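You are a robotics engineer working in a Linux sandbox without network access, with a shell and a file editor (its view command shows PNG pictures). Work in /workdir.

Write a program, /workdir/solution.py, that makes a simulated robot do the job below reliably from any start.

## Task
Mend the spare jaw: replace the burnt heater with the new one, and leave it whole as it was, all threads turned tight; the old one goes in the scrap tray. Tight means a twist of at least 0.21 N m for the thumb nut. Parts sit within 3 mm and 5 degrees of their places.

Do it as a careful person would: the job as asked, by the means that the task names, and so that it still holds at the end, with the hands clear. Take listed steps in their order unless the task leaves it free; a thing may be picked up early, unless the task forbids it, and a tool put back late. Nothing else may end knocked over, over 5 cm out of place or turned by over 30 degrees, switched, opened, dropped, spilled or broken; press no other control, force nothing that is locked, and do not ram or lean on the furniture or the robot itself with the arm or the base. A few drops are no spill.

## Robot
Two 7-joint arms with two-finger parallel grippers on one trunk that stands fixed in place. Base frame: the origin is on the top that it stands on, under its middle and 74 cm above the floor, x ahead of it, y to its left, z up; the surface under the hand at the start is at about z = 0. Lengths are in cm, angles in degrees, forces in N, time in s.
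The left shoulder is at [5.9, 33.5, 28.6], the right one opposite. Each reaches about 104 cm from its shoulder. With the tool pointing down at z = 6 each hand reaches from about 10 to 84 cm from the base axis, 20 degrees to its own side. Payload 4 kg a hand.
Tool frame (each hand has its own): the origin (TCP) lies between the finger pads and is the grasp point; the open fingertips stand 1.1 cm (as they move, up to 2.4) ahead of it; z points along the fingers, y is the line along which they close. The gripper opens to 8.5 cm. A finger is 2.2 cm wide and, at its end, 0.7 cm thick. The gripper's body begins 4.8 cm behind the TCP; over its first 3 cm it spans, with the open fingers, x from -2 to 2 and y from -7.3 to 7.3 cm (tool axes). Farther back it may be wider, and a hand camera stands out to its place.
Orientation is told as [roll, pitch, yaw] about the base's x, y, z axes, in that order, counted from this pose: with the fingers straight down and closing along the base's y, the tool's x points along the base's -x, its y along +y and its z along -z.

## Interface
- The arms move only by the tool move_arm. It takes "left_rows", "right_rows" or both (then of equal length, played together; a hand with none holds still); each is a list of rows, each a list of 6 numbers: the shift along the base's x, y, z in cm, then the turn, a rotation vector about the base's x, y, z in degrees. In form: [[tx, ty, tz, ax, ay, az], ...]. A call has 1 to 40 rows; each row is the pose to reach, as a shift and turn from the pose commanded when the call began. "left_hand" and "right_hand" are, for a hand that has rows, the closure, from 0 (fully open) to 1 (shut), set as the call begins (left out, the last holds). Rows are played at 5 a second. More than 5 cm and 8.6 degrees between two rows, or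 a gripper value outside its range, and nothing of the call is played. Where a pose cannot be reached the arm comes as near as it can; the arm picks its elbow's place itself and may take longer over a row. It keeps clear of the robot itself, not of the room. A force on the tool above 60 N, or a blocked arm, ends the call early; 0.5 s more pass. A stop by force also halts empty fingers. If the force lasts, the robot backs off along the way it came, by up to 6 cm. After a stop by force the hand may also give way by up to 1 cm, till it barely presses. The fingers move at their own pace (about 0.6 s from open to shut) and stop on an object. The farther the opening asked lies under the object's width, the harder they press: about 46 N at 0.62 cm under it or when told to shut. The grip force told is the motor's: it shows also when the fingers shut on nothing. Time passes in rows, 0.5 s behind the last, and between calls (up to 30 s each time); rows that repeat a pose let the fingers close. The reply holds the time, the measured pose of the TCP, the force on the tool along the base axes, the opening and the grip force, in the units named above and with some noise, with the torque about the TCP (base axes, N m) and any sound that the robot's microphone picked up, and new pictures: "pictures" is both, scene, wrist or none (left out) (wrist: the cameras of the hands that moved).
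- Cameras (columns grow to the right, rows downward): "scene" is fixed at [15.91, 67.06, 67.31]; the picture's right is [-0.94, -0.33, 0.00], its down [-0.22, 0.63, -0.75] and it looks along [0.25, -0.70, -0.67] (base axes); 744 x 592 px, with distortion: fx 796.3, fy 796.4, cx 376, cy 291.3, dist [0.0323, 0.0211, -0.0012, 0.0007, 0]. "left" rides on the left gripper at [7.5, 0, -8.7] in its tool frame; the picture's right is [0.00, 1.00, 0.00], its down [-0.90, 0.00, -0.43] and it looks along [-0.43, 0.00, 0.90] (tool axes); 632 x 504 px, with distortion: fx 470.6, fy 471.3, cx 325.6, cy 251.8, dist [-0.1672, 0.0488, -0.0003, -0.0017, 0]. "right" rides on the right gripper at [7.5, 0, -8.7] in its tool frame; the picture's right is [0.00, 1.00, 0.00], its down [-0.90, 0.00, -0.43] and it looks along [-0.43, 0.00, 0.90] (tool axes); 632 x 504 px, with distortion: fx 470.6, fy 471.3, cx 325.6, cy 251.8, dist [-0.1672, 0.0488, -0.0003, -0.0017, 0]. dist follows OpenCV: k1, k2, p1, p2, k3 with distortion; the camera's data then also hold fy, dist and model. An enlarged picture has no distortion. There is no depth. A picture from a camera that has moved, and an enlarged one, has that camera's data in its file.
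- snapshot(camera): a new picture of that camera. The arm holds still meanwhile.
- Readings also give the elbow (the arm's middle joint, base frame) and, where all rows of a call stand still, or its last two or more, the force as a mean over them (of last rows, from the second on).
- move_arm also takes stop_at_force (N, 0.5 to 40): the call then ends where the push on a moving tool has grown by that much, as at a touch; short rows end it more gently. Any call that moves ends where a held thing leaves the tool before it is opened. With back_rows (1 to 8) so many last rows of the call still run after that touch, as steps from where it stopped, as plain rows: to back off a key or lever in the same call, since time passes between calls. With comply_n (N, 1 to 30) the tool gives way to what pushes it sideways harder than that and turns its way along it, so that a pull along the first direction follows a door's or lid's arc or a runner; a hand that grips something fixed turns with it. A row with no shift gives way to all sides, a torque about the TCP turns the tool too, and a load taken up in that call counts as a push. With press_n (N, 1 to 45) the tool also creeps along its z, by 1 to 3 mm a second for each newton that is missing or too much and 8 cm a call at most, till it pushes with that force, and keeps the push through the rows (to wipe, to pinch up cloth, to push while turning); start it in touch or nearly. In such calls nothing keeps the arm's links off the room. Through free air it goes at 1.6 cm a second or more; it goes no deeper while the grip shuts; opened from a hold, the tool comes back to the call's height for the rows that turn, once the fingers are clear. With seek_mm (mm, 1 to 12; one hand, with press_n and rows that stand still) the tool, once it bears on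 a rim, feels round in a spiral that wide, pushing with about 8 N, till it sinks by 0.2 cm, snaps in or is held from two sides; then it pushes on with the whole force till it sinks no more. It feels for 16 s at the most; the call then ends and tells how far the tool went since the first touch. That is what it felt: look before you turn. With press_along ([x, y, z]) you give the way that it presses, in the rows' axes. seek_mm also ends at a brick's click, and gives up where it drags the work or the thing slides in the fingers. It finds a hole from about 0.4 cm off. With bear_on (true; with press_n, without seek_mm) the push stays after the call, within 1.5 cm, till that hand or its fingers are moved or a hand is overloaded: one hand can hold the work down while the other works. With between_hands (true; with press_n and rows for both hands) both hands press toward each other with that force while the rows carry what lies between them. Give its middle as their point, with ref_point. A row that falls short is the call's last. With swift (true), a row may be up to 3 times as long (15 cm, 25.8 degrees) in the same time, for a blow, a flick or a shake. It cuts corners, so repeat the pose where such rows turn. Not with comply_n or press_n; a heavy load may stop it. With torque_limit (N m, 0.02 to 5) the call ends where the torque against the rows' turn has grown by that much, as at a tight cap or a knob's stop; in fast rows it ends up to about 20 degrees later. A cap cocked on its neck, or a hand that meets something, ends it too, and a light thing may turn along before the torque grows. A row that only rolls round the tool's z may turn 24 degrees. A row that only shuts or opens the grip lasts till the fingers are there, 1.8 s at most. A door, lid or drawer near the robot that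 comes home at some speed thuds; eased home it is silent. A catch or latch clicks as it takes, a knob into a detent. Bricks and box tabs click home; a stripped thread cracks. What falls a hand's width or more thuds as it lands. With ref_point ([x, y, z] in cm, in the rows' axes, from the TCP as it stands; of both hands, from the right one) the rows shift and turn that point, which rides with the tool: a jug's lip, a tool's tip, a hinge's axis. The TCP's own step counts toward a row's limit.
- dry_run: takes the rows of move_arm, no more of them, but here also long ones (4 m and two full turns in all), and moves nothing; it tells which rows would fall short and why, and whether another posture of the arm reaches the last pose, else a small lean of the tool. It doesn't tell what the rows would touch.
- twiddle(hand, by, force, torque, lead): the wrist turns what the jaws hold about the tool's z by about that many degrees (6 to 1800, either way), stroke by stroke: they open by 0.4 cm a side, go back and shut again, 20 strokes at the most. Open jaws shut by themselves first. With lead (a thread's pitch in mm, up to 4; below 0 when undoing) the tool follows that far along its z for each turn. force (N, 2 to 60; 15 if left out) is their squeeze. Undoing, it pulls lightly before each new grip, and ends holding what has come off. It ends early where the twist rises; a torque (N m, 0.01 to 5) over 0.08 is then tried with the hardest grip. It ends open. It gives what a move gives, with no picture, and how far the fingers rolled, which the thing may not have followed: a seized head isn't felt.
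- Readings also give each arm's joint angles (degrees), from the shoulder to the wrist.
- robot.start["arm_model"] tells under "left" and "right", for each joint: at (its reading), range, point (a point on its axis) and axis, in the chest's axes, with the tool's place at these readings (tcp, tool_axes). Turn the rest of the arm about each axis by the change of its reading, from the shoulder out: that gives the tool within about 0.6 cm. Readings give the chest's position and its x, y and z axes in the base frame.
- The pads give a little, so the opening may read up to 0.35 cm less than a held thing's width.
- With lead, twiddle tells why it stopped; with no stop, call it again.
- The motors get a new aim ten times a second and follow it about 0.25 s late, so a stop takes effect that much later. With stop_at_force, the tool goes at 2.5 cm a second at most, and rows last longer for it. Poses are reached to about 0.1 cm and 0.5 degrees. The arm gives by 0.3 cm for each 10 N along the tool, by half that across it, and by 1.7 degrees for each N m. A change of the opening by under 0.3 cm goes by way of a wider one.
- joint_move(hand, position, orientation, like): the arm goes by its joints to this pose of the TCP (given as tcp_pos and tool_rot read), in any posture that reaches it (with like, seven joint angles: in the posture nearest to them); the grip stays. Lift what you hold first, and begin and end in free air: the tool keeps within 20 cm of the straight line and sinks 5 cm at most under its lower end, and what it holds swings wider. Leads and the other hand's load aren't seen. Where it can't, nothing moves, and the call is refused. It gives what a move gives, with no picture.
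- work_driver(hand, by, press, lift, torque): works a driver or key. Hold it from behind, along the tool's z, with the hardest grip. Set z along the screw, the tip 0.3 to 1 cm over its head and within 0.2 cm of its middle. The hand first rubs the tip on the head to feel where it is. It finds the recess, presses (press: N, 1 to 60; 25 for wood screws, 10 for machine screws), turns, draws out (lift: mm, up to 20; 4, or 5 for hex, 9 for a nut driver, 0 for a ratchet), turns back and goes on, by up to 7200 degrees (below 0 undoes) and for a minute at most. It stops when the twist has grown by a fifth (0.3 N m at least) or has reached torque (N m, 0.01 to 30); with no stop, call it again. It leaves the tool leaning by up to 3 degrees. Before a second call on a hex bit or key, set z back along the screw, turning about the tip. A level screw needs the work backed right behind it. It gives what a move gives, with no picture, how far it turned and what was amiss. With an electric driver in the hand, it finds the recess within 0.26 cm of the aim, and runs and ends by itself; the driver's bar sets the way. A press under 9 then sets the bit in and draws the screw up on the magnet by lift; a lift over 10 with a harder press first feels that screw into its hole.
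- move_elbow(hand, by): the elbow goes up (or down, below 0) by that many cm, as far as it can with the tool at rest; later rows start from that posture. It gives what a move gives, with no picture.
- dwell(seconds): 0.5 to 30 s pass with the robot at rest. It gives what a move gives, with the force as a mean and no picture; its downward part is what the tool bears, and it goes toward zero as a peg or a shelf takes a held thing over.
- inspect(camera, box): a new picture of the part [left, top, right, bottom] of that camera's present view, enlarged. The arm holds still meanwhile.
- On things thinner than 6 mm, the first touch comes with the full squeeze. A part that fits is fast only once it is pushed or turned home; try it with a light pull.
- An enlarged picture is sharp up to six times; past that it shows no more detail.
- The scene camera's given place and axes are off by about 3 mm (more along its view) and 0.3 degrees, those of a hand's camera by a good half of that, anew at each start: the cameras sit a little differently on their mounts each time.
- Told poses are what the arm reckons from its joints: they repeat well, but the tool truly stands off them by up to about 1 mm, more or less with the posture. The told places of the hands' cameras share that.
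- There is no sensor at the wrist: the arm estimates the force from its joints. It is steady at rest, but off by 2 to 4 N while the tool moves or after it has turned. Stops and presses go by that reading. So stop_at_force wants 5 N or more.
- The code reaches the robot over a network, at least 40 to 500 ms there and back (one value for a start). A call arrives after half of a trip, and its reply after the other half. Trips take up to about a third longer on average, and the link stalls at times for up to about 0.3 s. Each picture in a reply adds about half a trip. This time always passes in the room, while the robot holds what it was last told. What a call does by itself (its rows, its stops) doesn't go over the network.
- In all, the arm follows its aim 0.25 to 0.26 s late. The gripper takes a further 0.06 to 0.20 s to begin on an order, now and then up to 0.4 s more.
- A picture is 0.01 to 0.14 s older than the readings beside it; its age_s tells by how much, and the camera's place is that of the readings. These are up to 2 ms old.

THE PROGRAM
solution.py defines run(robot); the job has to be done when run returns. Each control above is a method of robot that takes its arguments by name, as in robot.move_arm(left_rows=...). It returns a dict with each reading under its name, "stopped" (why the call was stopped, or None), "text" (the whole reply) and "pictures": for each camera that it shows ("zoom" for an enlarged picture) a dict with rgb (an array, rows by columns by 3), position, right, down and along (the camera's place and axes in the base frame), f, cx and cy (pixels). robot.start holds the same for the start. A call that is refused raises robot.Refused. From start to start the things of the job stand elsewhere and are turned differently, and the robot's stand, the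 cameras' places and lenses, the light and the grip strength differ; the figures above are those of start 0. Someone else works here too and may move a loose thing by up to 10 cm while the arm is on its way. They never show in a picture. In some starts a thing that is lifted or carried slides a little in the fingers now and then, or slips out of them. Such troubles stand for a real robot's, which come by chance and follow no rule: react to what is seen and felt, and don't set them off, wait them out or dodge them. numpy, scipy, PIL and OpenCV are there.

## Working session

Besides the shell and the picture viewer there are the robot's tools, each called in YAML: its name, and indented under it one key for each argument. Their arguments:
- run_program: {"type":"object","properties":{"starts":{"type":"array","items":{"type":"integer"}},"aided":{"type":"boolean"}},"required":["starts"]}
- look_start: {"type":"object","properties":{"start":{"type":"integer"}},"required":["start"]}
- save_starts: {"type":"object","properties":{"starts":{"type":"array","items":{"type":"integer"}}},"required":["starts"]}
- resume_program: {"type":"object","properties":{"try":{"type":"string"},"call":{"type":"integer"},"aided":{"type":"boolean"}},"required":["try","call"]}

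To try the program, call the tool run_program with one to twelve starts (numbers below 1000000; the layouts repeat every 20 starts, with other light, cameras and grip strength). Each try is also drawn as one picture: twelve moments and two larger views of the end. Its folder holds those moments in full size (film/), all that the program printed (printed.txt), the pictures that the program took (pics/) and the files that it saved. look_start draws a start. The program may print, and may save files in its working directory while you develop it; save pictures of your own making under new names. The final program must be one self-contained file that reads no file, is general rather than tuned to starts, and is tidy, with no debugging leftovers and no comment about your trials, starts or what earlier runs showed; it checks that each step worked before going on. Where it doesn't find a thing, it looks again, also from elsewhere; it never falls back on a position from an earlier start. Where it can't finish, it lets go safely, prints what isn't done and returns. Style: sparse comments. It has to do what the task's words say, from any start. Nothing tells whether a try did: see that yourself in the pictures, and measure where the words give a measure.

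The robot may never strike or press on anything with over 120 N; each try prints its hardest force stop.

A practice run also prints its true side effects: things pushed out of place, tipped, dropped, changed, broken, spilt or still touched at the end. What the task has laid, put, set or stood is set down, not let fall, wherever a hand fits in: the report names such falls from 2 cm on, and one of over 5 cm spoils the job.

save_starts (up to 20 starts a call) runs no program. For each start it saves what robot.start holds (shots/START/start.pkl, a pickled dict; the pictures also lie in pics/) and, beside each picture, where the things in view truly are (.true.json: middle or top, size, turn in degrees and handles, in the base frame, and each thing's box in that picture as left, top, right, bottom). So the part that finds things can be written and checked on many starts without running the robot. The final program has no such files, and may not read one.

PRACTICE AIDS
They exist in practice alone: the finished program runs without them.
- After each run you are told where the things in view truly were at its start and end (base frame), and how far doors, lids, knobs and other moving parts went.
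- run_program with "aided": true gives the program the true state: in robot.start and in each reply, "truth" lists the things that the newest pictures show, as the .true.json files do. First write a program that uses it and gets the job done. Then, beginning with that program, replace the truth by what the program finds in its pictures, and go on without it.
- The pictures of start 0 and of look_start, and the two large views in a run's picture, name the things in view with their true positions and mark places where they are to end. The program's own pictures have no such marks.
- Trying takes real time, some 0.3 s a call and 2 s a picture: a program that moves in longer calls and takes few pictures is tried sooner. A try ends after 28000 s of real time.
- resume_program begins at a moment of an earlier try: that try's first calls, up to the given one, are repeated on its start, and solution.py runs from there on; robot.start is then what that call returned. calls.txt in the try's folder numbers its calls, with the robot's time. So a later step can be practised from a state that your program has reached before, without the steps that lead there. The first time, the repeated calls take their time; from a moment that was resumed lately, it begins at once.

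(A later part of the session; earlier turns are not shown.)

```bash
cd /workdir && cat src/arm.py && sed -n 1,330p src/job.py
```

```text
LOOSELY = 1.3


class Arm:
    """One arm, with its camera and the pose that it was last told to take."""

    def __init__(self, robot, side, room):
        self.robot, self.side, self.reply = robot, side, robot.start
        self.sign = 1 if side == "left" else -1
        both = [Joints(robot.start["arm_model"][name], robot.start) for name in ("left", "right")[::self.sign]]
        self.planner = Planner(*both, self.sign, room)
        view = View(robot.start["pictures"][side])
        self.camera_axes, self.camera_place = view.told_axes @ self.rot, (view.told_position - self.tcp) @ self.rot
        self.mount = np.zeros(6)
        self.parked = self.calibrated = False
        self.load = None
        self.sync()

    def reading(self, name):
        return np.array(self.reply[f"{self.side}_{name}"], float)

    @property
    def tcp(self):
        return self.reading("tcp_pos")

    @property
    def rot(self):
        return Rotation.from_euler("xyz", self.reading("tool_rot"), degrees=True).as_matrix() @ DOWN

    @property
    def joints(self):
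        return self.reading("joint angles")

    @property
    def width(self):
        return float(self.reading("grip_width"))

    @property
    def lag(self):
        """How far the hand is held below the height that it was told."""
        return self.aim[2] - self.tcp[2]

    @property
    def pose(self):
        _, pitch, yaw = Rotation.from_matrix(self.aim_rot @ DOWN).as_euler("xyz", degrees=True)
        rough = self.planner.azimuth(self.aim) + 180 - self.sign * self.joints[6]
        return np.r_[self.aim, rough + wrap(yaw - rough), pitch]

    def grips(self, part, within=0.35):
        return abs(self.width - 2 * part.kind.half[1]) < within

    def sync(self):
        self.aim, self.aim_rot = self.tcp, self.rot

    def call(self, control, **arguments):
        try:
            self.reply = getattr(self.robot, control)(**arguments)
        except self.robot.Refused as refusal:
            raise Mishap(f"{control} was refused: {refusal}") from refusal

    def rows(self, poses):
        turns = turn_between(self.aim_rot, tool_axes(poses[:, 3], poses[:, 4]))
        for before, now in zip(turns, turns[1:]):
            if np.linalg.norm(now - before) > 180:
                now *= 1 - 360 / np.linalg.norm(now)
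        return np.c_[poses[:, :3] - self.aim, turns]

    def play(self, poses, opening=None, **options):
        """Run through the poses, one to a row. Tells whether the last one was reached without a stop."""
        if opening is not None:
            options[f"{self.side}_hand"] = float(np.clip(1 - opening / 8.6, 0, 1))
        self.call("move_arm", **{f"{self.side}_rows": self.rows(poses).tolist()}, **options)
        if "left the tool" in self.reply["text"]:
            self.sync()
            if self.load:
                raise Mishap("it left the fingers")
            return self.move(poses[-1], **options)
        if not self.reply["stopped"]:
            self.aim, self.aim_rot = poses[-1, :3].copy(), tool_axes(*poses[-1, 3:])
        elif "on the row's line" in self.reply["text"]:
            self.aim = at_height(self.aim, self.tcp[2])
        else:
            self.sync()
        if self.load and not self.grips(self.load, LOOSELY):
            raise Mishap("it is no longer in the fingers")
        return not self.reply["stopped"]

    def move(self, goal, step=4.0, **options):
        start = self.pose
        count = int(np.ceil(max(np.linalg.norm((goal - start)[:3]) / step, np.hypot(*(goal - start)[3:]) / 8, 1)))
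        poses = np.linspace(start, goal, count + 1)[1:]
        calls = int(np.ceil(max(count / 40, np.hypot(*(goal - start)[3:]) / 175)))
        return all(self.play(part, **options) for part in np.array_split(poses, calls))

    def go(self, goal, step=4.0, opening=None):
        """Move through free air, and make sure that the hand arrives."""
        if opening is None and np.abs(goal - self.pose).max() < 0.03:
            return
        for _ in range(3):
            if not self.move(goal, step, opening=opening):
                raise Mishap(f"the {self.side} arm was stopped on its way")
            miss, skew = self.tcp - self.aim, turn_between(self.aim_rot, self.rot)
            if np.linalg.norm(miss) < 0.2 and np.linalg.norm(skew) < 1.0:
                self.aim, self.aim_rot = self.aim + 0.3 * miss, turn(0.3 * skew) @ self.aim_rot
                return
            self.sync()
            if "out of reach" in self.reply["text"]:
                break
        raise Mishap(f"the {self.side} arm fell short of its goal")

    def grip(self, opening):
        self.play(self.pose[None], opening)

    def lower(self, z, step=0.14, force=7):
        """Go straight down by feel. Gives the height reached."""
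        for _ in range(3):
            before = self.tcp[2]
            if self.move(at_height(self.pose, z), step, stop_at_force=force):
                break
            if self.tcp[2] < z + 0.35 or self.tcp[2] > before - 0.1:
                break
        return self.tcp[2]

    def twist(self, goal, pull=0.0, wait=3, **options):
        """Roll the hand to a pose, after some still rows for the fingers. `pull` lifts it early on."""
        start = self.pose
        poses = np.linspace(start, goal, int(np.ceil(abs(goal[3] - start[3]) / 11.9)) + 2)[1:]
        poses[:, 2] += pull * np.minimum(np.arange(1, len(poses) + 1) / 3, 1)
        return self.play(np.vstack([np.tile(start, (wait, 1)), poses]), **options)

    def can_follow(self, route):
        legs = zip(np.vstack([self.pose, route]), route)
        poses = np.vstack([np.linspace(a, b, int(abs(b[3] - a[3]) / 60) + 2)[1:] for a, b in legs])
        reply = self.robot.dry_run(**{f"{self.side}_rows": self.rows(poses).tolist()})
        return "every row is in reach" in reply["text"]

    def swing(self, posture):
        """Draw the hand up and back, then go by the joints into another posture."""
        if self.tcp[2] < HIGH - 1:
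            self.move(at_height(self.pose, max(self.pose[2], CARRY)))
            self.move(self.planner.ready(self.pose[None])[0])
            if self.tcp[2] < HIGH - 8:
                self.sync()
                raise Mishap(f"the {self.side} hand cannot be drawn up")
        points, _, rot = self.planner.joints.frames(posture[None])
        orientation = Rotation.from_matrix(rot[0] @ DOWN).as_euler("xyz", degrees=True)
        self.call("joint_move", hand=self.side, position=points[0, 7].tolist(), orientation=orientation.tolist(),
                  like=posture.tolist())
        self.sync()
        self.parked = posture is PARKED

    def park(self):
        if not self.parked:
            self.swing(PARKED)

    def look(self):
        """A picture of the hand's camera, with the tool's pose at that moment."""
        view = View(self.robot.snapshot(camera=self.side)["pictures"][self.side], self.mount, self.width)
        rot = view.told_axes.T @ self.camera_axes
        view.tool = rot, view.told_position - rot @ self.camera_place
        return view




SEAT, BENCH, TRAY = "on the jaw", "on the bench", "in the scrap tray"
HAND, ASTRAY, LOST = "in the hand", "astray", "lost"
PATIENCE = 900
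LIKELY, SURE = 0.64, 0.77
STROKE = 176.0
LEAD = 0.125 * STROKE / 360
NUDGES = [(0, 0), (0.12, 0), (-0.12, 0), (0, 0.12), (0, -0.12), (0.24, 0), (-0.24, 0), (0, 0.22), (0, -0.22)]


@dataclass(eq=False)
class Part:
    """A loose part. Its `home` is its pose on the jaw, `along` the way there from the jaw's middle.

    Its `kind` changes while it lies on edge; `sort` is what it is when it does not.
    """
    kind: Kind
    along: float = 0.0
    place: str = SEAT
    home: np.ndarray = None
    pose: np.ndarray = None

    def __post_init__(self):
        self.sort = self.kind

    def is_home(self, fit):
        """Whether a located pose is the one in its seat. A nut may be anywhere on its stud."""
        kind, rot = self.sort, axes(*fit[3:])
        upright = rot[2, 2] > cos(15) or not kind.top
        in_line = kind.round or abs(wrap(fit[3] - self.home[3], 180)) < 3
        rise = fit[2] - self.home[2] + np.abs(rot[2]) @ kind.half - kind.half[2]
        return upright and in_line and np.hypot(*fit[:2] - self.home[:2]) < 0.4 and -0.4 < rise < 0.3 + (kind is NUT)


@dataclass
class Grasp:
    """A way to take a part.

    `pose` is the part's pose with the hand's yaw, `hold` its middle in the tool's frame followed by the hand's
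    pitch against it, `end` the pitch at which it will be set down and `level` the height of the carry.
    """
    pose: np.ndarray
    hold: np.ndarray
    end: float
    level: float
    cost: float

    def way_up(self, down):
        """The hand's way from the grasp: straight up, then on to the carry, drawing back if it leans over the bench."""
        back = np.r_[axes(down[3])[:, 0] * 10 * sin(down[4]) * (self.pose[2] < 2), 0, 0]
        return at_height(down, min(down[2] + 4.4, self.level)), at_height(down + back, self.level)


def hand_poses(poses, holds):
    """Where the hand must be for a held part to have these poses."""
    hands = turned(poses, 0, holds[..., 3])
    hands[..., :3] -= (tool_axes(hands[..., 3], hands[..., 4]) @ holds[..., :3, None])[..., 0]
    return hands


def hold_for(kind, lie, end, pitch, shift, bite):
    """The hold on a part that lies at one pitch and is to end at another, with the fingertips over the ground."""
    depth = min(kind.rest(lie), 1.2) - bite - 1.1 * abs(sin(pitch))
    tip = shift * axes(0, lie)[:, 0] - [0.65 * sin(2 * pitch), 0, depth]
    rise = axes(0, end - lie)[2]
    tip += rise * max(0.1 + 1.1 * abs(sin(pitch + end - lie)) - tip @ rise - kind.rest(end), 0)
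    return np.r_[UP * TIP - tip @ tool_axes(0, pitch), pitch - lie]


def turns_left(kind, pitch):
    """How many quarter turns it takes to get a part upright."""
    quarters = round(abs(pitch) / 90)
    return 2 - quarters if kind is BAR_ON_EDGE else quarters


def grasps_for(part, plain):
    """The ways to take a part, or only the plainest. Those that turn it towards upright cost the least."""
    kind, found = part.kind, []
    period = 360 if kind.top else 180
    tilt, reach = wrap(part.pose[4], period), 0.5 if kind.half[0] < 2 else 2.6
    ends = [end for end in (0, 90, -90, 180) if end <= period / 2 and turns_left(kind, end) <= turns_left(kind, tilt)]
    spins = range(0, 360, 30) if kind.round and tilt % 180 == 0 else (0, 180)
    styles = [(0, False)] if plain or part.place == SEAT else product((0, reach, -reach), (False, True))
    for (shift, shallow), pitch, spin, end in product(styles, (0, 12, -12, 24, -24, 36, -42, 48), spins, ends):
        last = -wrap((-tilt if spin == 180 else tilt) - end - pitch, period)
        if -45 < last < 56:
            lie = pitch + end - last
            bite = 0.95 if shallow else kind.bite if pitch == last == 0 or part.place == SEAT else 0.2
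            level = CARRY + (kind.half[0] + abs(shift)) * max(abs(sin(lie)), abs(sin(end)))
            cost = (abs(pitch) + abs(last)) / 6 + 4 * bool(shift) + 5 * shallow + 70 * turns_left(kind, end)
            pose = np.r_[turned(part.pose, spin)[:4], lie]
            found.append(Grasp(pose, hold_for(kind, lie, end, pitch, shift, bite), end, level, cost))
    least = min(grasp.cost for grasp in found)
    return [grasp for grasp in found if not plain or grasp.cost < least + 1]


def settle(kind, fit):
    """The sort and the pose of a located part, as the hand has to deal with it."""
    *middle, yaw, pitch, roll = fit
    if abs(cos(pitch)) < 0.2:
        yaw, roll = yaw - roll * np.sign(sin(pitch)), 0
    if abs(wrap(pitch, 90)) < 1 + 10 / kind.half[0]:
        pitch = 90.0 * round(pitch / 90)
    if kind is BAR and abs(roll) > 45:
        kind = BAR_ON_EDGE
    return kind, np.r_[middle[:2], max(middle[2], kind.rest(pitch)), yaw, wrap(pitch, 360 if kind.top else 180)]


class Job:
    def __init__(self, robot):
        self.robot = robot
        self.room = Room()
        self.arms = [Arm(robot, side, self.room) for side in ("right", "left")]
        self.arm = self.main = self.arms[0]
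        self.nuts, self.sleeves = ([Part(kind, along) for along in (-STUD, STUD)] for kind in (NUT, SLEEVE))
        self.bar, self.burnt, self.heater = Part(BAR), Part(BURNT), Part(HEATER, place=LOST)
        self.parts = [*self.nuts, *self.sleeves, self.bar, self.burnt, self.heater]
        self.jaw = self.tray = self.grasp = None
        self.rescuing, self.misses = False, []

    # Getting about

    def plan(self, routes, costs, arms, part=None, holds=None, thorough=False):
        """Plans for an open hand, or for one that handles a part with one hold for each route."""
        hands, spared = hand_spheres(WIDE, np.zeros((2, 3))) * np.ones((len(routes), 1, 1)), []
        if part:
            hands[:] = hand_spheres(part.kind.opening, np.zeros((2, 3)))
            span = (part.kind.half[0] - 0.6) * tool_axes(0, holds[:, 3])[:, 0]
            hands[:, :2, :3] = np.stack([holds[:, :3] + span, holds[:, :3] - span], 1)
            spared = [other for other in self.parts if other is part or other.place == SEAT and part.place != ASTRAY]
        plans = []
        for arm in arms if len(routes) else ():
            extra = 0 if arm is self.arm or self.arm.parked else 6
            plans += arm.planner.choose(arm, routes, costs + extra, hands, spared, thorough)
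        return sorted(plans, key=lambda plan: plan.cost)

    def approach(self, plans, opening=None):
        """Bring a hand to the start of the best route that the arm confirms it can follow."""
        tried = []
        for plan in plans:
            if len(tried) == 5:
                break
            if any(plan.arm is other.arm and np.abs(plan.route - other.route).max() < 8 for other in tried):
                continue
            if plan.posture is None and tried and not self.arm.load:
                continue
            tried.append(plan)
            if plan.arm is not self.arm:
                self.arm.park()
                self.arm = plan.arm
            if plan.posture is not None:
                self.arm.swing(plan.posture)
            lead = at_height(self.arm.pose, max(self.arm.pose[2], CARRY))
            if self.arm.can_follow(np.vstack([lead, plan.route])):
                self.arm.go(lead)
                self.arm.go(plan.route[0], opening=opening)
                return plan
            self.arm.planner.failures.append(plan.route[:2][-1])
        return None

    def look_from(self, poses, costs, arms):
        if not self.approach(self.plan(poses[:, None], costs, arms), WIDE):
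            return None
        view = self.arm.look()
        self.room.carve(view)
        return view

    def look_at(self, point, distance, yaws, arms):
        yaws, pitches = np.array(list(product(yaws, (0, -15, 15, -30, 30))), float).T
        eye = CAMERA + distance * np.array([-0.36, 0, 0.93])
        poses = np.c_[[*point[:2], 0] - tool_axes(yaws, pitches) @ eye, yaws, pitches]
        return self.look_from(poses, np.abs(pitches) / 5, arms)

    def look_closely(self, point, distance):
        """Pictures of a spot from three sides. The other arm helps only if the working one gets fewer than two."""
        sides, views = self.arm.pose[3] + np.add.outer([0, 120, 240], [-30, 0, 30]), []
        for arm in self.arms:
            if len(views) < 2:
                if not arm.calibrated:
                    self.measure_jaw(arm)
                views += filter(None, (self.look_at(point, distance, yaws, [arm]) for yaws in sides))
        return views

    def look_round(self, arm, x=33, y=-5):
        """Pictures of the bench on all sides, from high up."""
        for yaw in (0, 90, 180, 270)[::arm.sign]:
            poses = np.array([[x + further, y * arm.sign, HIGH, yaw, 0] for further in (0, 5)], float)
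            view = self.look_from(poses, np.array([0.0, 3.0]), [arm])
            if view:
                yield view

    # Finding things

    def put(self, part, place, pose=None):
        part.place = place
        part.pose = part.pose if pose is None else np.array(pose, float)
        self.room.note(part, [] if place in (HAND, LOST) else [part_box(part.kind, part.pose)])

    def set_jaw(self, place):
        self.jaw = place
        self.room.note("jaw", jaw_boxes(place))
        self.room.note("studs", boxes_at(place, [(x, 0, 0.35, 0.35, STUD_TOP) for x in (-STUD, STUD)]))
        for part in self.parts:
            part.home = pose_at(place + axes(place[2])[:, 0] * part.along, part.kind.seat)
            if part.place == SEAT:
                self.put(part, SEAT, part.home)

    def set_tray(self, place):
        self.tray = place
        self.room.note("tray", tray_boxes(place))

    def in_tray(self, pose):
        return (np.abs((pose[:2] - self.tray[:2]) @ axes(self.tray[2])[:2, :2]) < [4.5, 4.2]).all()

    def gap(self, part, points):
        """How far points are from everything that the part cannot share a place with."""
        inside = [self.burnt, self.heater] if part is self.bar else []
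        spared = [part, "studs", *(other for other in inside if other.place == SEAT)]
        return self.room.gap_to_things(points, spared) * self.room.is_open(points)

    def suspects(self, part, view, centre, radius):
        """Patches of the part's size in a picture that are no known thing, each with its score and place."""
        patches = ((score, np.array(place)) for score, *place in part_candidates(view, part.kind, centre, radius))
        unknown = (patch for patch in patches if self.gap(part, at_height(patch[1], 0)) > 0.3)
        return [patch for patch in islice(unknown, 4) if patch[0] > 0.6]

    def sight(self, part, view, centre, radius):
        """Look in one picture for a part that stands upright on the bench, and note where it is."""
        kind, found = part.kind, []
        for score, guess in self.suspects(part, view, centre, radius):
            place, quality = fit_part(view, kind, guess, kind.rest())
            if quality > 0.55 and score + quality > 1.45:
                found.append((score + quality - 0.01 * np.linalg.norm(place[:2] - centre), place))
        if not found:
            return False
        place = max(found, key=lambda entry: entry[0])[1]
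        if part.pose is not None:
            place[2] = part.pose[3] + (0 if kind.round else wrap(place[2] - part.pose[3], 180))
        self.put(part, BENCH, pose_at(place, kind.rest()))
        return True

    def leads(self, part):
        """Where to search for a part, and how widely: round its last pose, then wherever something is like it."""
        if part.pose is not None:
            yield part.pose[:2], 14
        for station, arm in product(((33, -5), (40, 26)), self.arms):
            for view in self.look_round(arm, *station):
                yield from ((place[:2], 6) for _, place in self.suspects(part, view, (35, 0), 60))
            yield from ((self.jaw[:2], 14), (self.tray[:2], 9))

    def examine(self, part, centre, radius):
        """Look for a part round a spot. Gives how well its likeliest pose fits, and that pose."""
        kind, rated = part.sort, [(0.0, None)]
        views = self.look_closely(centre, 29 + kind.half[0])
        hunches = [part.home] * bool(part.pose is not None and np.linalg.norm(part.home[:2] - centre) < radius)
        for fit, quality in locate(views, kind, centre, radius, partial(self.gap, part), hunches) if views[1:] else ():
            if part.is_home(fit) or self.gap(part, fit[:3]) > 0.15:
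                expected = part.is_home(fit) or part.pose is not None and np.linalg.norm(fit[:3] - part.pose[:3]) < 1
                misses = sum(np.linalg.norm(fit[:3] - miss[:3]) < 1 for miss in self.misses)
                rated.append((quality + 0.06 * (expected - misses), fit))
        return max(rated, key=itemgetter(0))

    def find(self, part):
        """Search from several sides for a part that may lie anywhere and in any way."""
        part.place, searched, best = LOST, [], (LIKELY, None)
        for centre, radius in self.leads(part):
            if any(np.linalg.norm(centre - middle) + radius / 2 < width for middle, width in searched):
                continue
            searched.append((centre, radius))
            quality, fit = self.examine(part, centre, radius)
            if LIKELY - 0.05 < quality < SURE:
                quality, fit = self.examine(part, fit[:2], 4)
            best = max(best, (quality, fit), key=itemgetter(0))
            if best[0] >= SURE:
                break
        if best[1] is None:
            raise Mishap("it is nowhere to be seen")
        if part.is_home(best[1]):
            part.kind = part.sort
            return self.put(part, SEAT, at_height(part.home, best[1][2]) if part.kind is NUT else part.home)
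        part.kind, pose = settle(part.sort, best[1])
        if part.pose is not None and abs(wrap(pose[3] - part.pose[3])) > 90:
            pose = turned(pose, 180, -2 * pose[4])
        self.put(part, ASTRAY, pose)

    def survey(self):
        for arm in self.arms:
            arm.move(at_height(arm.pose, 42))
        for arm in self.arms:
            arm.park()
        views = [View(self.robot.snapshot(camera="scene")["pictures"]["scene"])]
        self.room.carve(views[0])
        for arm in self.arms:
            views += self.look_round(arm)
            jaw, tray = find_jaw(views), find_tray(views)
            if jaw is not None and tray is not None:
                break
        else:
            raise Mishap("the jaw or the scrap tray cannot be found")
        self.set_jaw(jaw)
        self.set_tray(tray)
        self.room.put_wall(axes(jaw[2])[:, 1])
        if not any(self.sight(self.heater, view, (35, 0), 50) for view in views[::-1]):
            self.find(self.heater)

    def choose_main(self):
        """Pick the arm that will work on the jaw. It must reach both nuts; the rest can be handed over."""
        moves = [*((nut, BENCH, 200) for nut in self.nuts), (self.burnt, TRAY, 40), (self.heater, SEAT, 40)]

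        def effort(arm):
            self.main = arm
            cramped = max(0, 36 - np.linalg.norm(arm.planner.shoulder - self.jaw[:2]))
            costs = [min([plan.cost for plan in self.pick_plans(part, goal)[0]] + [most]) for part, goal, most in moves]
            return sum(costs) + 5 * cramped

        self.arm.park()
        self.arms = sorted(self.arms, key=effort)
        self.main = self.arms[0]

    def measure_jaw(self, arm):
        """Look at the jaw from four sides, to learn how a hand's camera sits. Gives the jaw's place, or None."""
        arm.calibrated = True
        for shift in (0, 45):
            views = []
            for side, distance in ((-130, 35), (-45, 41), (45, 31), (130, 41)):
                yaws = arm.planner.azimuth(self.jaw) + 180 + side + shift + np.array([-15, 0, 15])
                view = self.look_at(self.jaw, distance, yaws, [arm])
                if view:
                    views.append(view)
```

```bash
cd /workdir && sed -n 330,700p src/job.py
```

```text
                    views.append(view)
            found = [place for place in (find_jaw([view], self.jaw[:2], 12) for view in views) if place is not None]
            if len(views) > 2 and found:
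                jaw, mount, quality = calibrate(views, np.r_[np.median(found, 0)[:2], self.jaw[2]])
                if quality > 0.78:
                    arm.mount = mount
                    return jaw
        return None

    def measure_tray(self):
        """Look at the scrap tray from close by. Gives the picture."""
        view = self.look_at(self.tray, 33, range(0, 360, 45), self.arms) or self.arm.look()
        tray = find_tray([view], self.tray[:2], 15)
        if tray is not None:
            self.set_tray(tray)
        return view

    # Choosing where and how

    def targets(self, part, goal, end):
        """Poses in which a part may be set down, with their costs."""
        kind = part.kind
        if goal == SEAT:
            spins = np.arange(0, 360, 30) if kind.round else np.array([0] if kind is BAR else [0, 180])
            return turned(part.home, spins), 0.0 * spins
        if goal == TRAY:
            local = np.array(list(product((0, -1.8, 1.8), (0, -1.2, 1.2), (0, -20, 20, 180, 160, 200))))
            costs = np.abs(np.c_[local[:, :2], wrap(local[:, 2], 180)]) @ [3.0, 4.0, 0.2]
            return pose_at(self.tray + local @ axes(self.tray[2]).T, TRAY_FLOOR + kind.rest(end), end), costs
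        poses, costs = self.parking(part, end)
        spins = np.array([0]) if end % 180 else np.arange(0, 360, 60 if kind.round else 180)
        return turned(poses[:, None], spins).reshape(-1, 5), np.repeat(costs, len(spins))

    def parking(self, part, end):
        """Free poses on the bench near a part's seat, with costs that tell how well it can be taken again there."""
        kind, upright = part.kind, turns_left(part.kind, end) == 0
        yaws = np.arange(0, 360 if end % 180 else 1 if kind.round else 180, 45)
        places, width = self.room.spots(part, self.jaw[:2], self.jaw[2] + yaws, kind.rest(end + 90))
        reach = np.array([np.linalg.norm(places[:, :2] - arm.planner.shoulder, axis=1) for arm in self.arms])
        awkward = np.maximum(np.abs(reach - 46) - 14, 0)
        costs = 0.4 * np.linalg.norm(places[:, :2] - part.home[:2], axis=1) + 1.5 * np.maximum(4.5 - width, 0)
        costs += awkward[self.arms.index(self.main)] + 0.1 * awkward.sum(0) + 0.6 * np.maximum(16 - places[:, 0], 0)
        again = grasps_for(Part(kind, place=BENCH, pose=np.array([0, 0, kind.rest(end), 0, end])), True)
        stride = 2 if upright else 5
        best = np.argsort(costs)[::stride][:(360 if upright else 720) // len(again)]
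        holds = np.tile([grasp.hold for grasp in again], (len(best), 1))
        down = hand_poses((pose_at(places[best], 0)[:, None] + [grasp.pose for grasp in again]).reshape(-1, 5), holds)
        routes, ease = np.stack([at_height(down, again[0].level), down], 1), np.full(len(best), 200.0)
        for plan in self.plan(routes, 0 * down[:, 0], [self.main] if upright else self.arms, part, holds, True)[::-1]:
            ease[plan.index // len(again)] = plan.cost
        costs = costs[best] + 0.5 * (ease - ease.min(initial=200))
        good = np.argsort(costs)[:24 if upright else 60]
        return pose_at(places[best[good]], kind.rest(end), end), costs[good]

    @staticmethod
    def taking(part, grasp):
        down = hand_poses(grasp.pose, grasp.hold)
        freed = turned(down, STROKE if part.kind is NUT and part.place == SEAT else 0)
        return np.array([*grasp.way_up(down)[::-1], down, freed, *grasp.way_up(freed)])

    @staticmethod
    def deliveries(part, grasp, goal, poses):
        down = hand_poses(poses, grasp.hold)
        started = turned(down, -STROKE if part.kind is NUT and goal == SEAT else 0)
        return np.stack([at_height(down, grasp.level), down, started], 1)

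    def pick_plans(self, part, goal):
        """Plans to take a part so that it can then be brought to the goal, and the grasps that they count in."""
        grasps = grasps_for(part, goal == SEAT or part.place == SEAT and part.kind is not BURNT)
        takings, holds = np.array([self.taking(part, grasp) for grasp in grasps]), np.array([g.hold for g in grasps])
        costs = np.array([grasp.cost for grasp in grasps])
        arms = [self.main] if SEAT in (goal, part.place) else self.arms
        usable = list(dict.fromkeys(plan.index for plan in self.plan(takings, costs, arms, part, holds, True)))[:16]
        if not usable:
            return [], grasps
        targets = {end: self.targets(part, goal, end) for end in {grasps[i].end for i in usable}}
        onward, extras, which = [], [], []
        for i in usable:
            poses, extra = targets[grasps[i].end]
            spin = (grasps[i].pose - part.pose)[3] if part.kind is BAR and goal == SEAT else 0
            onward.append(self.deliveries(part, grasps[i], goal, turned(poses, spin)))
            extras, which = np.r_[extras, extra], which + [i] * len(poses)
        routes = np.concatenate([takings[which], np.vstack(onward)], 1)
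        plans = self.plan(routes, costs[which] + extras, arms, part, holds[which])
        return [replace(plan, route=plan.route[:takings.shape[1]], index=which[plan.index]) for plan in plans], grasps

    def delivery_plans(self, part, goal):
        grasp = self.grasp
        fit_for_seat = self.arm is self.main and not self.rescuing and abs(grasp.hold[0]) < 2 and abs(grasp.hold[3]) < 10
        if goal == SEAT and not fit_for_seat:
            return []
        poses, costs = self.targets(part, goal, grasp.end)
        routes = self.deliveries(part, grasp, goal, poses)
        return self.plan(routes, costs, [self.arm], part, np.tile(grasp.hold, (len(routes), 1)))

    # Handling parts

    def bring(self, part, goal):
        """Take a part to the goal from wherever it is, by way of the bench if need be."""
        deadline = self.arm.reply["time"] + PATIENCE
        for _ in range(14):
            if self.arm.reply["time"] > deadline and not self.arm.load:
                break
            try:
                self.back_off()
                if not self.arm.load:
                    self.pick(part, goal)
                if self.arm.load and self.deliver(part, goal):
                    return
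            except Mishap as mishap:
                print(f"{part.kind.name}: {mishap}")
        raise Mishap(f"the {part.kind.name} could not be put {goal}")

    def back_off(self):
        """Take stock of what the hand holds, and raise it clear of the work."""
        arm = self.arm
        if arm.load and not arm.grips(arm.load, LOOSELY):
            self.put(arm.load, LOST, [*arm.tcp[:2], arm.load.sort.rest(), arm.pose[3], 0])
            arm.load = None
        if not arm.load and arm.reading("gripper_force") > 10:
            arm.grip(arm.width + 1.2)
        level = self.grasp.level if self.grasp else CARRY
        if arm.tcp[2] < level - 0.5:
            arm.move(at_height(arm.pose, level), 1.0)

    def pick(self, part, goal):
        if part.place == LOST:
            self.find(part)
        kind, place = part.kind, part.place
        for aim in dict.fromkeys([BENCH if place == ASTRAY and goal == SEAT else goal, BENCH]):
            plans, grasps = self.pick_plans(part, aim)
            plan = self.approach(plans, kind.opening)
            if plan:
                break
        else:
            if kind.round and abs(part.pose[4]) == 90:
                part.kind = kind.on_edge()
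                return self.put(part, place, turned(part.pose, 90, -part.pose[4]))
            self.doubt(part)
            raise Mishap("no way to take it was found")
        arm, self.grasp, self.rescuing = self.arm, grasps[plan.index], place == ASTRAY
        part.home = turned(part.home, (self.grasp.pose - part.pose)[3] * (kind is BAR))
        self.put(part, place, [*self.grasp.pose[:3], plan.route[1, 3], self.grasp.pose[4]])
        if place == BENCH and not self.line_up(part):
            return
        down = hand_poses(part.pose, self.grasp.hold)
        try:
            self.close_on(part, down)
        except Mishap:
            arm.planner.failures.append(down)
            self.doubt(part)
            raise
        if kind is NUT and place == SEAT:
            self.unscrew(part)
        arm.load = part
        self.put(part, HAND)
        for pose, step in zip(self.grasp.way_up(arm.pose), (2.0 if place == BENCH else 0.5, 2.0)):
            arm.go(pose, step)

    def doubt(self, part):
        """Have a part looked for again."""
        if part.place == ASTRAY:
            self.misses.append(part.pose)
        part.place = LOST

    def line_up(self, part):
        """Watch a part from ever closer till it lies still under the hand. False if it has moved far."""
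        arm, planned = self.arm, part.pose
        for attempt in range(6):
            before = part.pose
            view = arm.look()
            if not self.sight(part, view, before[:2], 12):
                self.put(part, LOST)
                return False
            if np.abs((part.pose - planned)[[0, 1, 3]] / [1.5, 1.5, 10]).max() > 1:
                self.room.carve(view)
                return False
            arm.go(self.grasp.way_up(hand_poses(part.pose, self.grasp.hold))[0])
            if attempt and np.abs((part.pose - before)[[0, 1, 3]] / [0.2, 0.2, 2]).max() < 1:
                return True
        return False

    def close_on(self, part, down):
        arm = self.arm
        arm.go(self.grasp.way_up(down)[0])
        if arm.lower(down[2], 0.4, 9) > down[2] + 0.3:
            raise Mishap("the fingers met something on the way down")
        arm.go(down)
        arm.grip(0)
        if not arm.grips(part, LOOSELY if self.rescuing else 0.35):
            raise Mishap("the fingers did not close on it")

    def check_hold(self, part):
        """See how the part sits in the fingers. False if it cannot be made out there."""
        view, hold = self.arm.look(), self.grasp.hold
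        tool, tcp = view.tool
        rot, origin = tool @ tool_axes(0, hold[3]).T, tcp + tool @ hold[:3]
        (along, _, up, pitch, _), quality = fit_held(view, part.kind, rot, origin)
        if quality < 0.45:
            return False
        if abs(up) < part.kind.blur and abs(pitch) < 1.5 + 7 * part.kind.blur:
            ray = (view.position - origin) @ rot - UP * part.kind.half[2]
            along, up, pitch = along - up * ray[0] / ray[2], 0.0, 0.0
        self.grasp.hold = hold + [*(rot @ [along, 0, up] @ tool), -pitch]
        return True

    def deliver(self, part, goal):
        """Carry the held part to the goal, or else to the bench. Tells whether it is at the goal."""
        plan = self.approach(self.delivery_plans(part, goal))
        if plan and goal == SEAT:
            if self.fit(part, np.r_[part.home[:3], plan.route[1, 3], 0]):
                return self.verify_seat(part)
            plan = None
        place = goal if plan else BENCH
        plan = plan or self.approach(self.delivery_plans(part, BENCH))
        if not plan:
            raise Mishap("no place to set it down was found")
        self.set_down(part, place, plan.route[1])
        return part.place == goal

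    def let_go(self, part, place, pose):
        self.arm.load = None
        self.put(part, place, pose)
        self.arm.grip(part.kind.opening)

    def set_down(self, part, place, down):
        arm, grasp = self.arm, self.grasp
        pose = np.r_[down[:3] + tool_axes(*down[3:]) @ grasp.hold[:3], down[3], grasp.end]
        seen = part.kind is part.sort and grasp.end == 0 and abs(grasp.hold[3]) < 40 and self.check_hold(part)
        down = hand_poses(pose, grasp.hold)
        arm.go(at_height(down, down[2] + (1.2 if seen else 3.0) + 2.5 * (place == TRAY)))
        if arm.lower(down[2] - (0.35 if seen else 0.7), 0.18) > down[2] + (0.8 if seen else 2.0):
            arm.planner.failures.append(down)
            self.room.note(object(), [Box(pose[[0, 1, 3]], (1.0, 1.0), 0.5)])
            raise Mishap("something is in the way where it was to be set down")
        self.let_go(part, place, pose)
        arm.go(at_height(arm.pose, grasp.level))
        if place == TRAY:
            self.verify_tray(part)
        elif self.rescuing or not self.sight(part, arm.look(), pose[:2], 12):
            self.find(part)
            if turns_left(part.kind, part.pose[4]) == 0 and part.pose[2] < part.kind.rest() + 0.3:
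                self.put(part, BENCH, pose_at(part.pose[[0, 1, 3]], part.kind.rest()))

    def verify_tray(self, part):
        place, quality = fit_part(self.measure_tray(), part.kind, part.pose[[0, 1, 3]], part.pose[2], 1.0)
        if quality < 0.4 or not self.in_tray(place):
            self.put(part, LOST)

    # Work on the jaw

    def fit(self, part, pose):
        """Lower the held part into its seat, feeling about a little if it does not go in."""
        arm, kind = self.arm, part.kind
        entry = kind.seat + 1.0 if kind is HEATER else STUD_TOP + 0.5 + kind.rest()
        for nudge in [(0, 0)] * (kind is NUT) + NUDGES:
            if not self.check_hold(part):
                return False
            seated = hand_poses(pose + [*axes(pose[3]) @ [*nudge, 0], 0, 0], self.grasp.hold)
            above = at_height(seated, seated[2] + entry - kind.seat)
            arm.go(at_height(above, arm.pose[2]))
            arm.go(above)
            if kind is NUT:
                if self.start_thread(above):
                    return self.tighten(part, pose)
            elif arm.lower(seated[2] - 0.25) < seated[2] + 0.25:
                self.let_go(part, SEAT, pose)
                return True
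            arm.go(at_height(arm.pose, above[2]), 0.5)
        return False

    def verify_seat(self, part):
        arm = self.arm
        arm.go(at_height(arm.pose, arm.pose[2] + 1.5))
        (along, across, up, pitch, _), quality = fit_held(arm.look(), part.kind, axes(part.pose[3]), part.pose[:3])
        arm.go(at_height(arm.pose, CARRY))
        if not (quality > 0.3 and np.hypot(along, across) < 0.4 and up < 0.3 and abs(pitch) < 5):
            self.find(part)
        return part.place == SEAT and part.pose[2] < part.home[2] + 0.3

    def is_caught(self, lift):
        """Pull at the nut in the fingers; tells whether a thread holds it."""
        arm = self.arm
        start = arm.pose
        arm.move(at_height(start, start[2] + lift), 0.2)
        if arm.lag < 0.22:
            return False
        arm.move(start, 0.2)
        return True

    def unscrew(self, part):
        arm = self.arm
        start = arm.pose
        for stroke in range(1, 21):
            risen = at_height(start, start[2] + LEAD * min(stroke, 13))
            arm.twist(turned(risen, STROKE), 0.4, opening=0)
            if not arm.grips(part):
                raise Mishap("it is no longer in the fingers")
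            if arm.lag < 0.25 and not self.is_caught(0.4):
                return
            arm.twist(risen, opening=3.8)
        raise Mishap("it does not come off its stud")

    def start_thread(self, above):
        arm = self.arm
        arm.lower(above[2] - 1.2, 0.1, 6)
        arm.twist(turned(arm.pose, -STROKE), -0.25, wait=0)
        return self.is_caught(0.6)

    def is_tight(self):
        arm = self.arm
        arm.call("twiddle", hand=arm.side, by=45, force=30, lead=1.25, torque=0.33)
        arm.sync()
        return "torque asked" in arm.reply["text"]

    def tighten(self, part, pose):
        """Run a started nut down its stud, stroke by stroke, and turn it tight."""
        arm = self.arm
        self.let_go(part, SEAT, pose)
        start = hand_poses(pose, hold_for(NUT, 0, 0, 0, 0, NUT.bite))
        for stroke in range(24):
            level = at_height(start, start[2] + LEAD * max(11 - stroke, 0))
            arm.twist(level, opening=3.8)
            arm.grip(0)
            if not arm.grips(part):
                raise Mishap("the fingers did not close on it")
            free = arm.twist(turned(level, -STROKE), -LEAD, wait=0, torque_limit=0.25)
            if (not free or stroke > 12) and self.is_tight() and self.is_tight():
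                return True
        raise Mishap("it does not get tight")

    # The job

    def work(self, steps):
        """Do the job; each step is struck off the list once it is done."""
        self.survey()
        self.choose_main()
        jaw = self.measure_jaw(self.main)
        if jaw is None:
            raise Mishap("the jaw cannot be measured")
        self.set_jaw(jaw)
        self.measure_tray()
        moves = [([*self.nuts, *self.sleeves, self.bar], BENCH), ([self.burnt], TRAY), ([self.heater], SEAT),
                 ([self.bar, *self.sleeves], SEAT), (self.nuts, SEAT)]
        for parts, goal in moves:
            for part in parts:
                self.bring(part, goal)
            steps.pop(0)

    def finish(self):
        """Set down whatever is still in the hand, and take the hands away."""
        self.back_off()
        if self.arm.load:
            self.bring(self.arm.load, BENCH)
        self.arm.park()


def run(robot):
    steps = ["take the jaw apart", "put the burnt heater in the scrap tray", "fit the new heater",
             "put the bar and the sleeves back", "tighten both thumb nuts"]
    job = Job(robot)
    for stage in (lambda: job.work(steps), job.finish):
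        try:
            stage()
        except Mishap as mishap:
            print(f"Stopped: {mishap}.")
    print(f"Not done: {'; '.join(steps)}." if steps else "The jaw is mended.")
```

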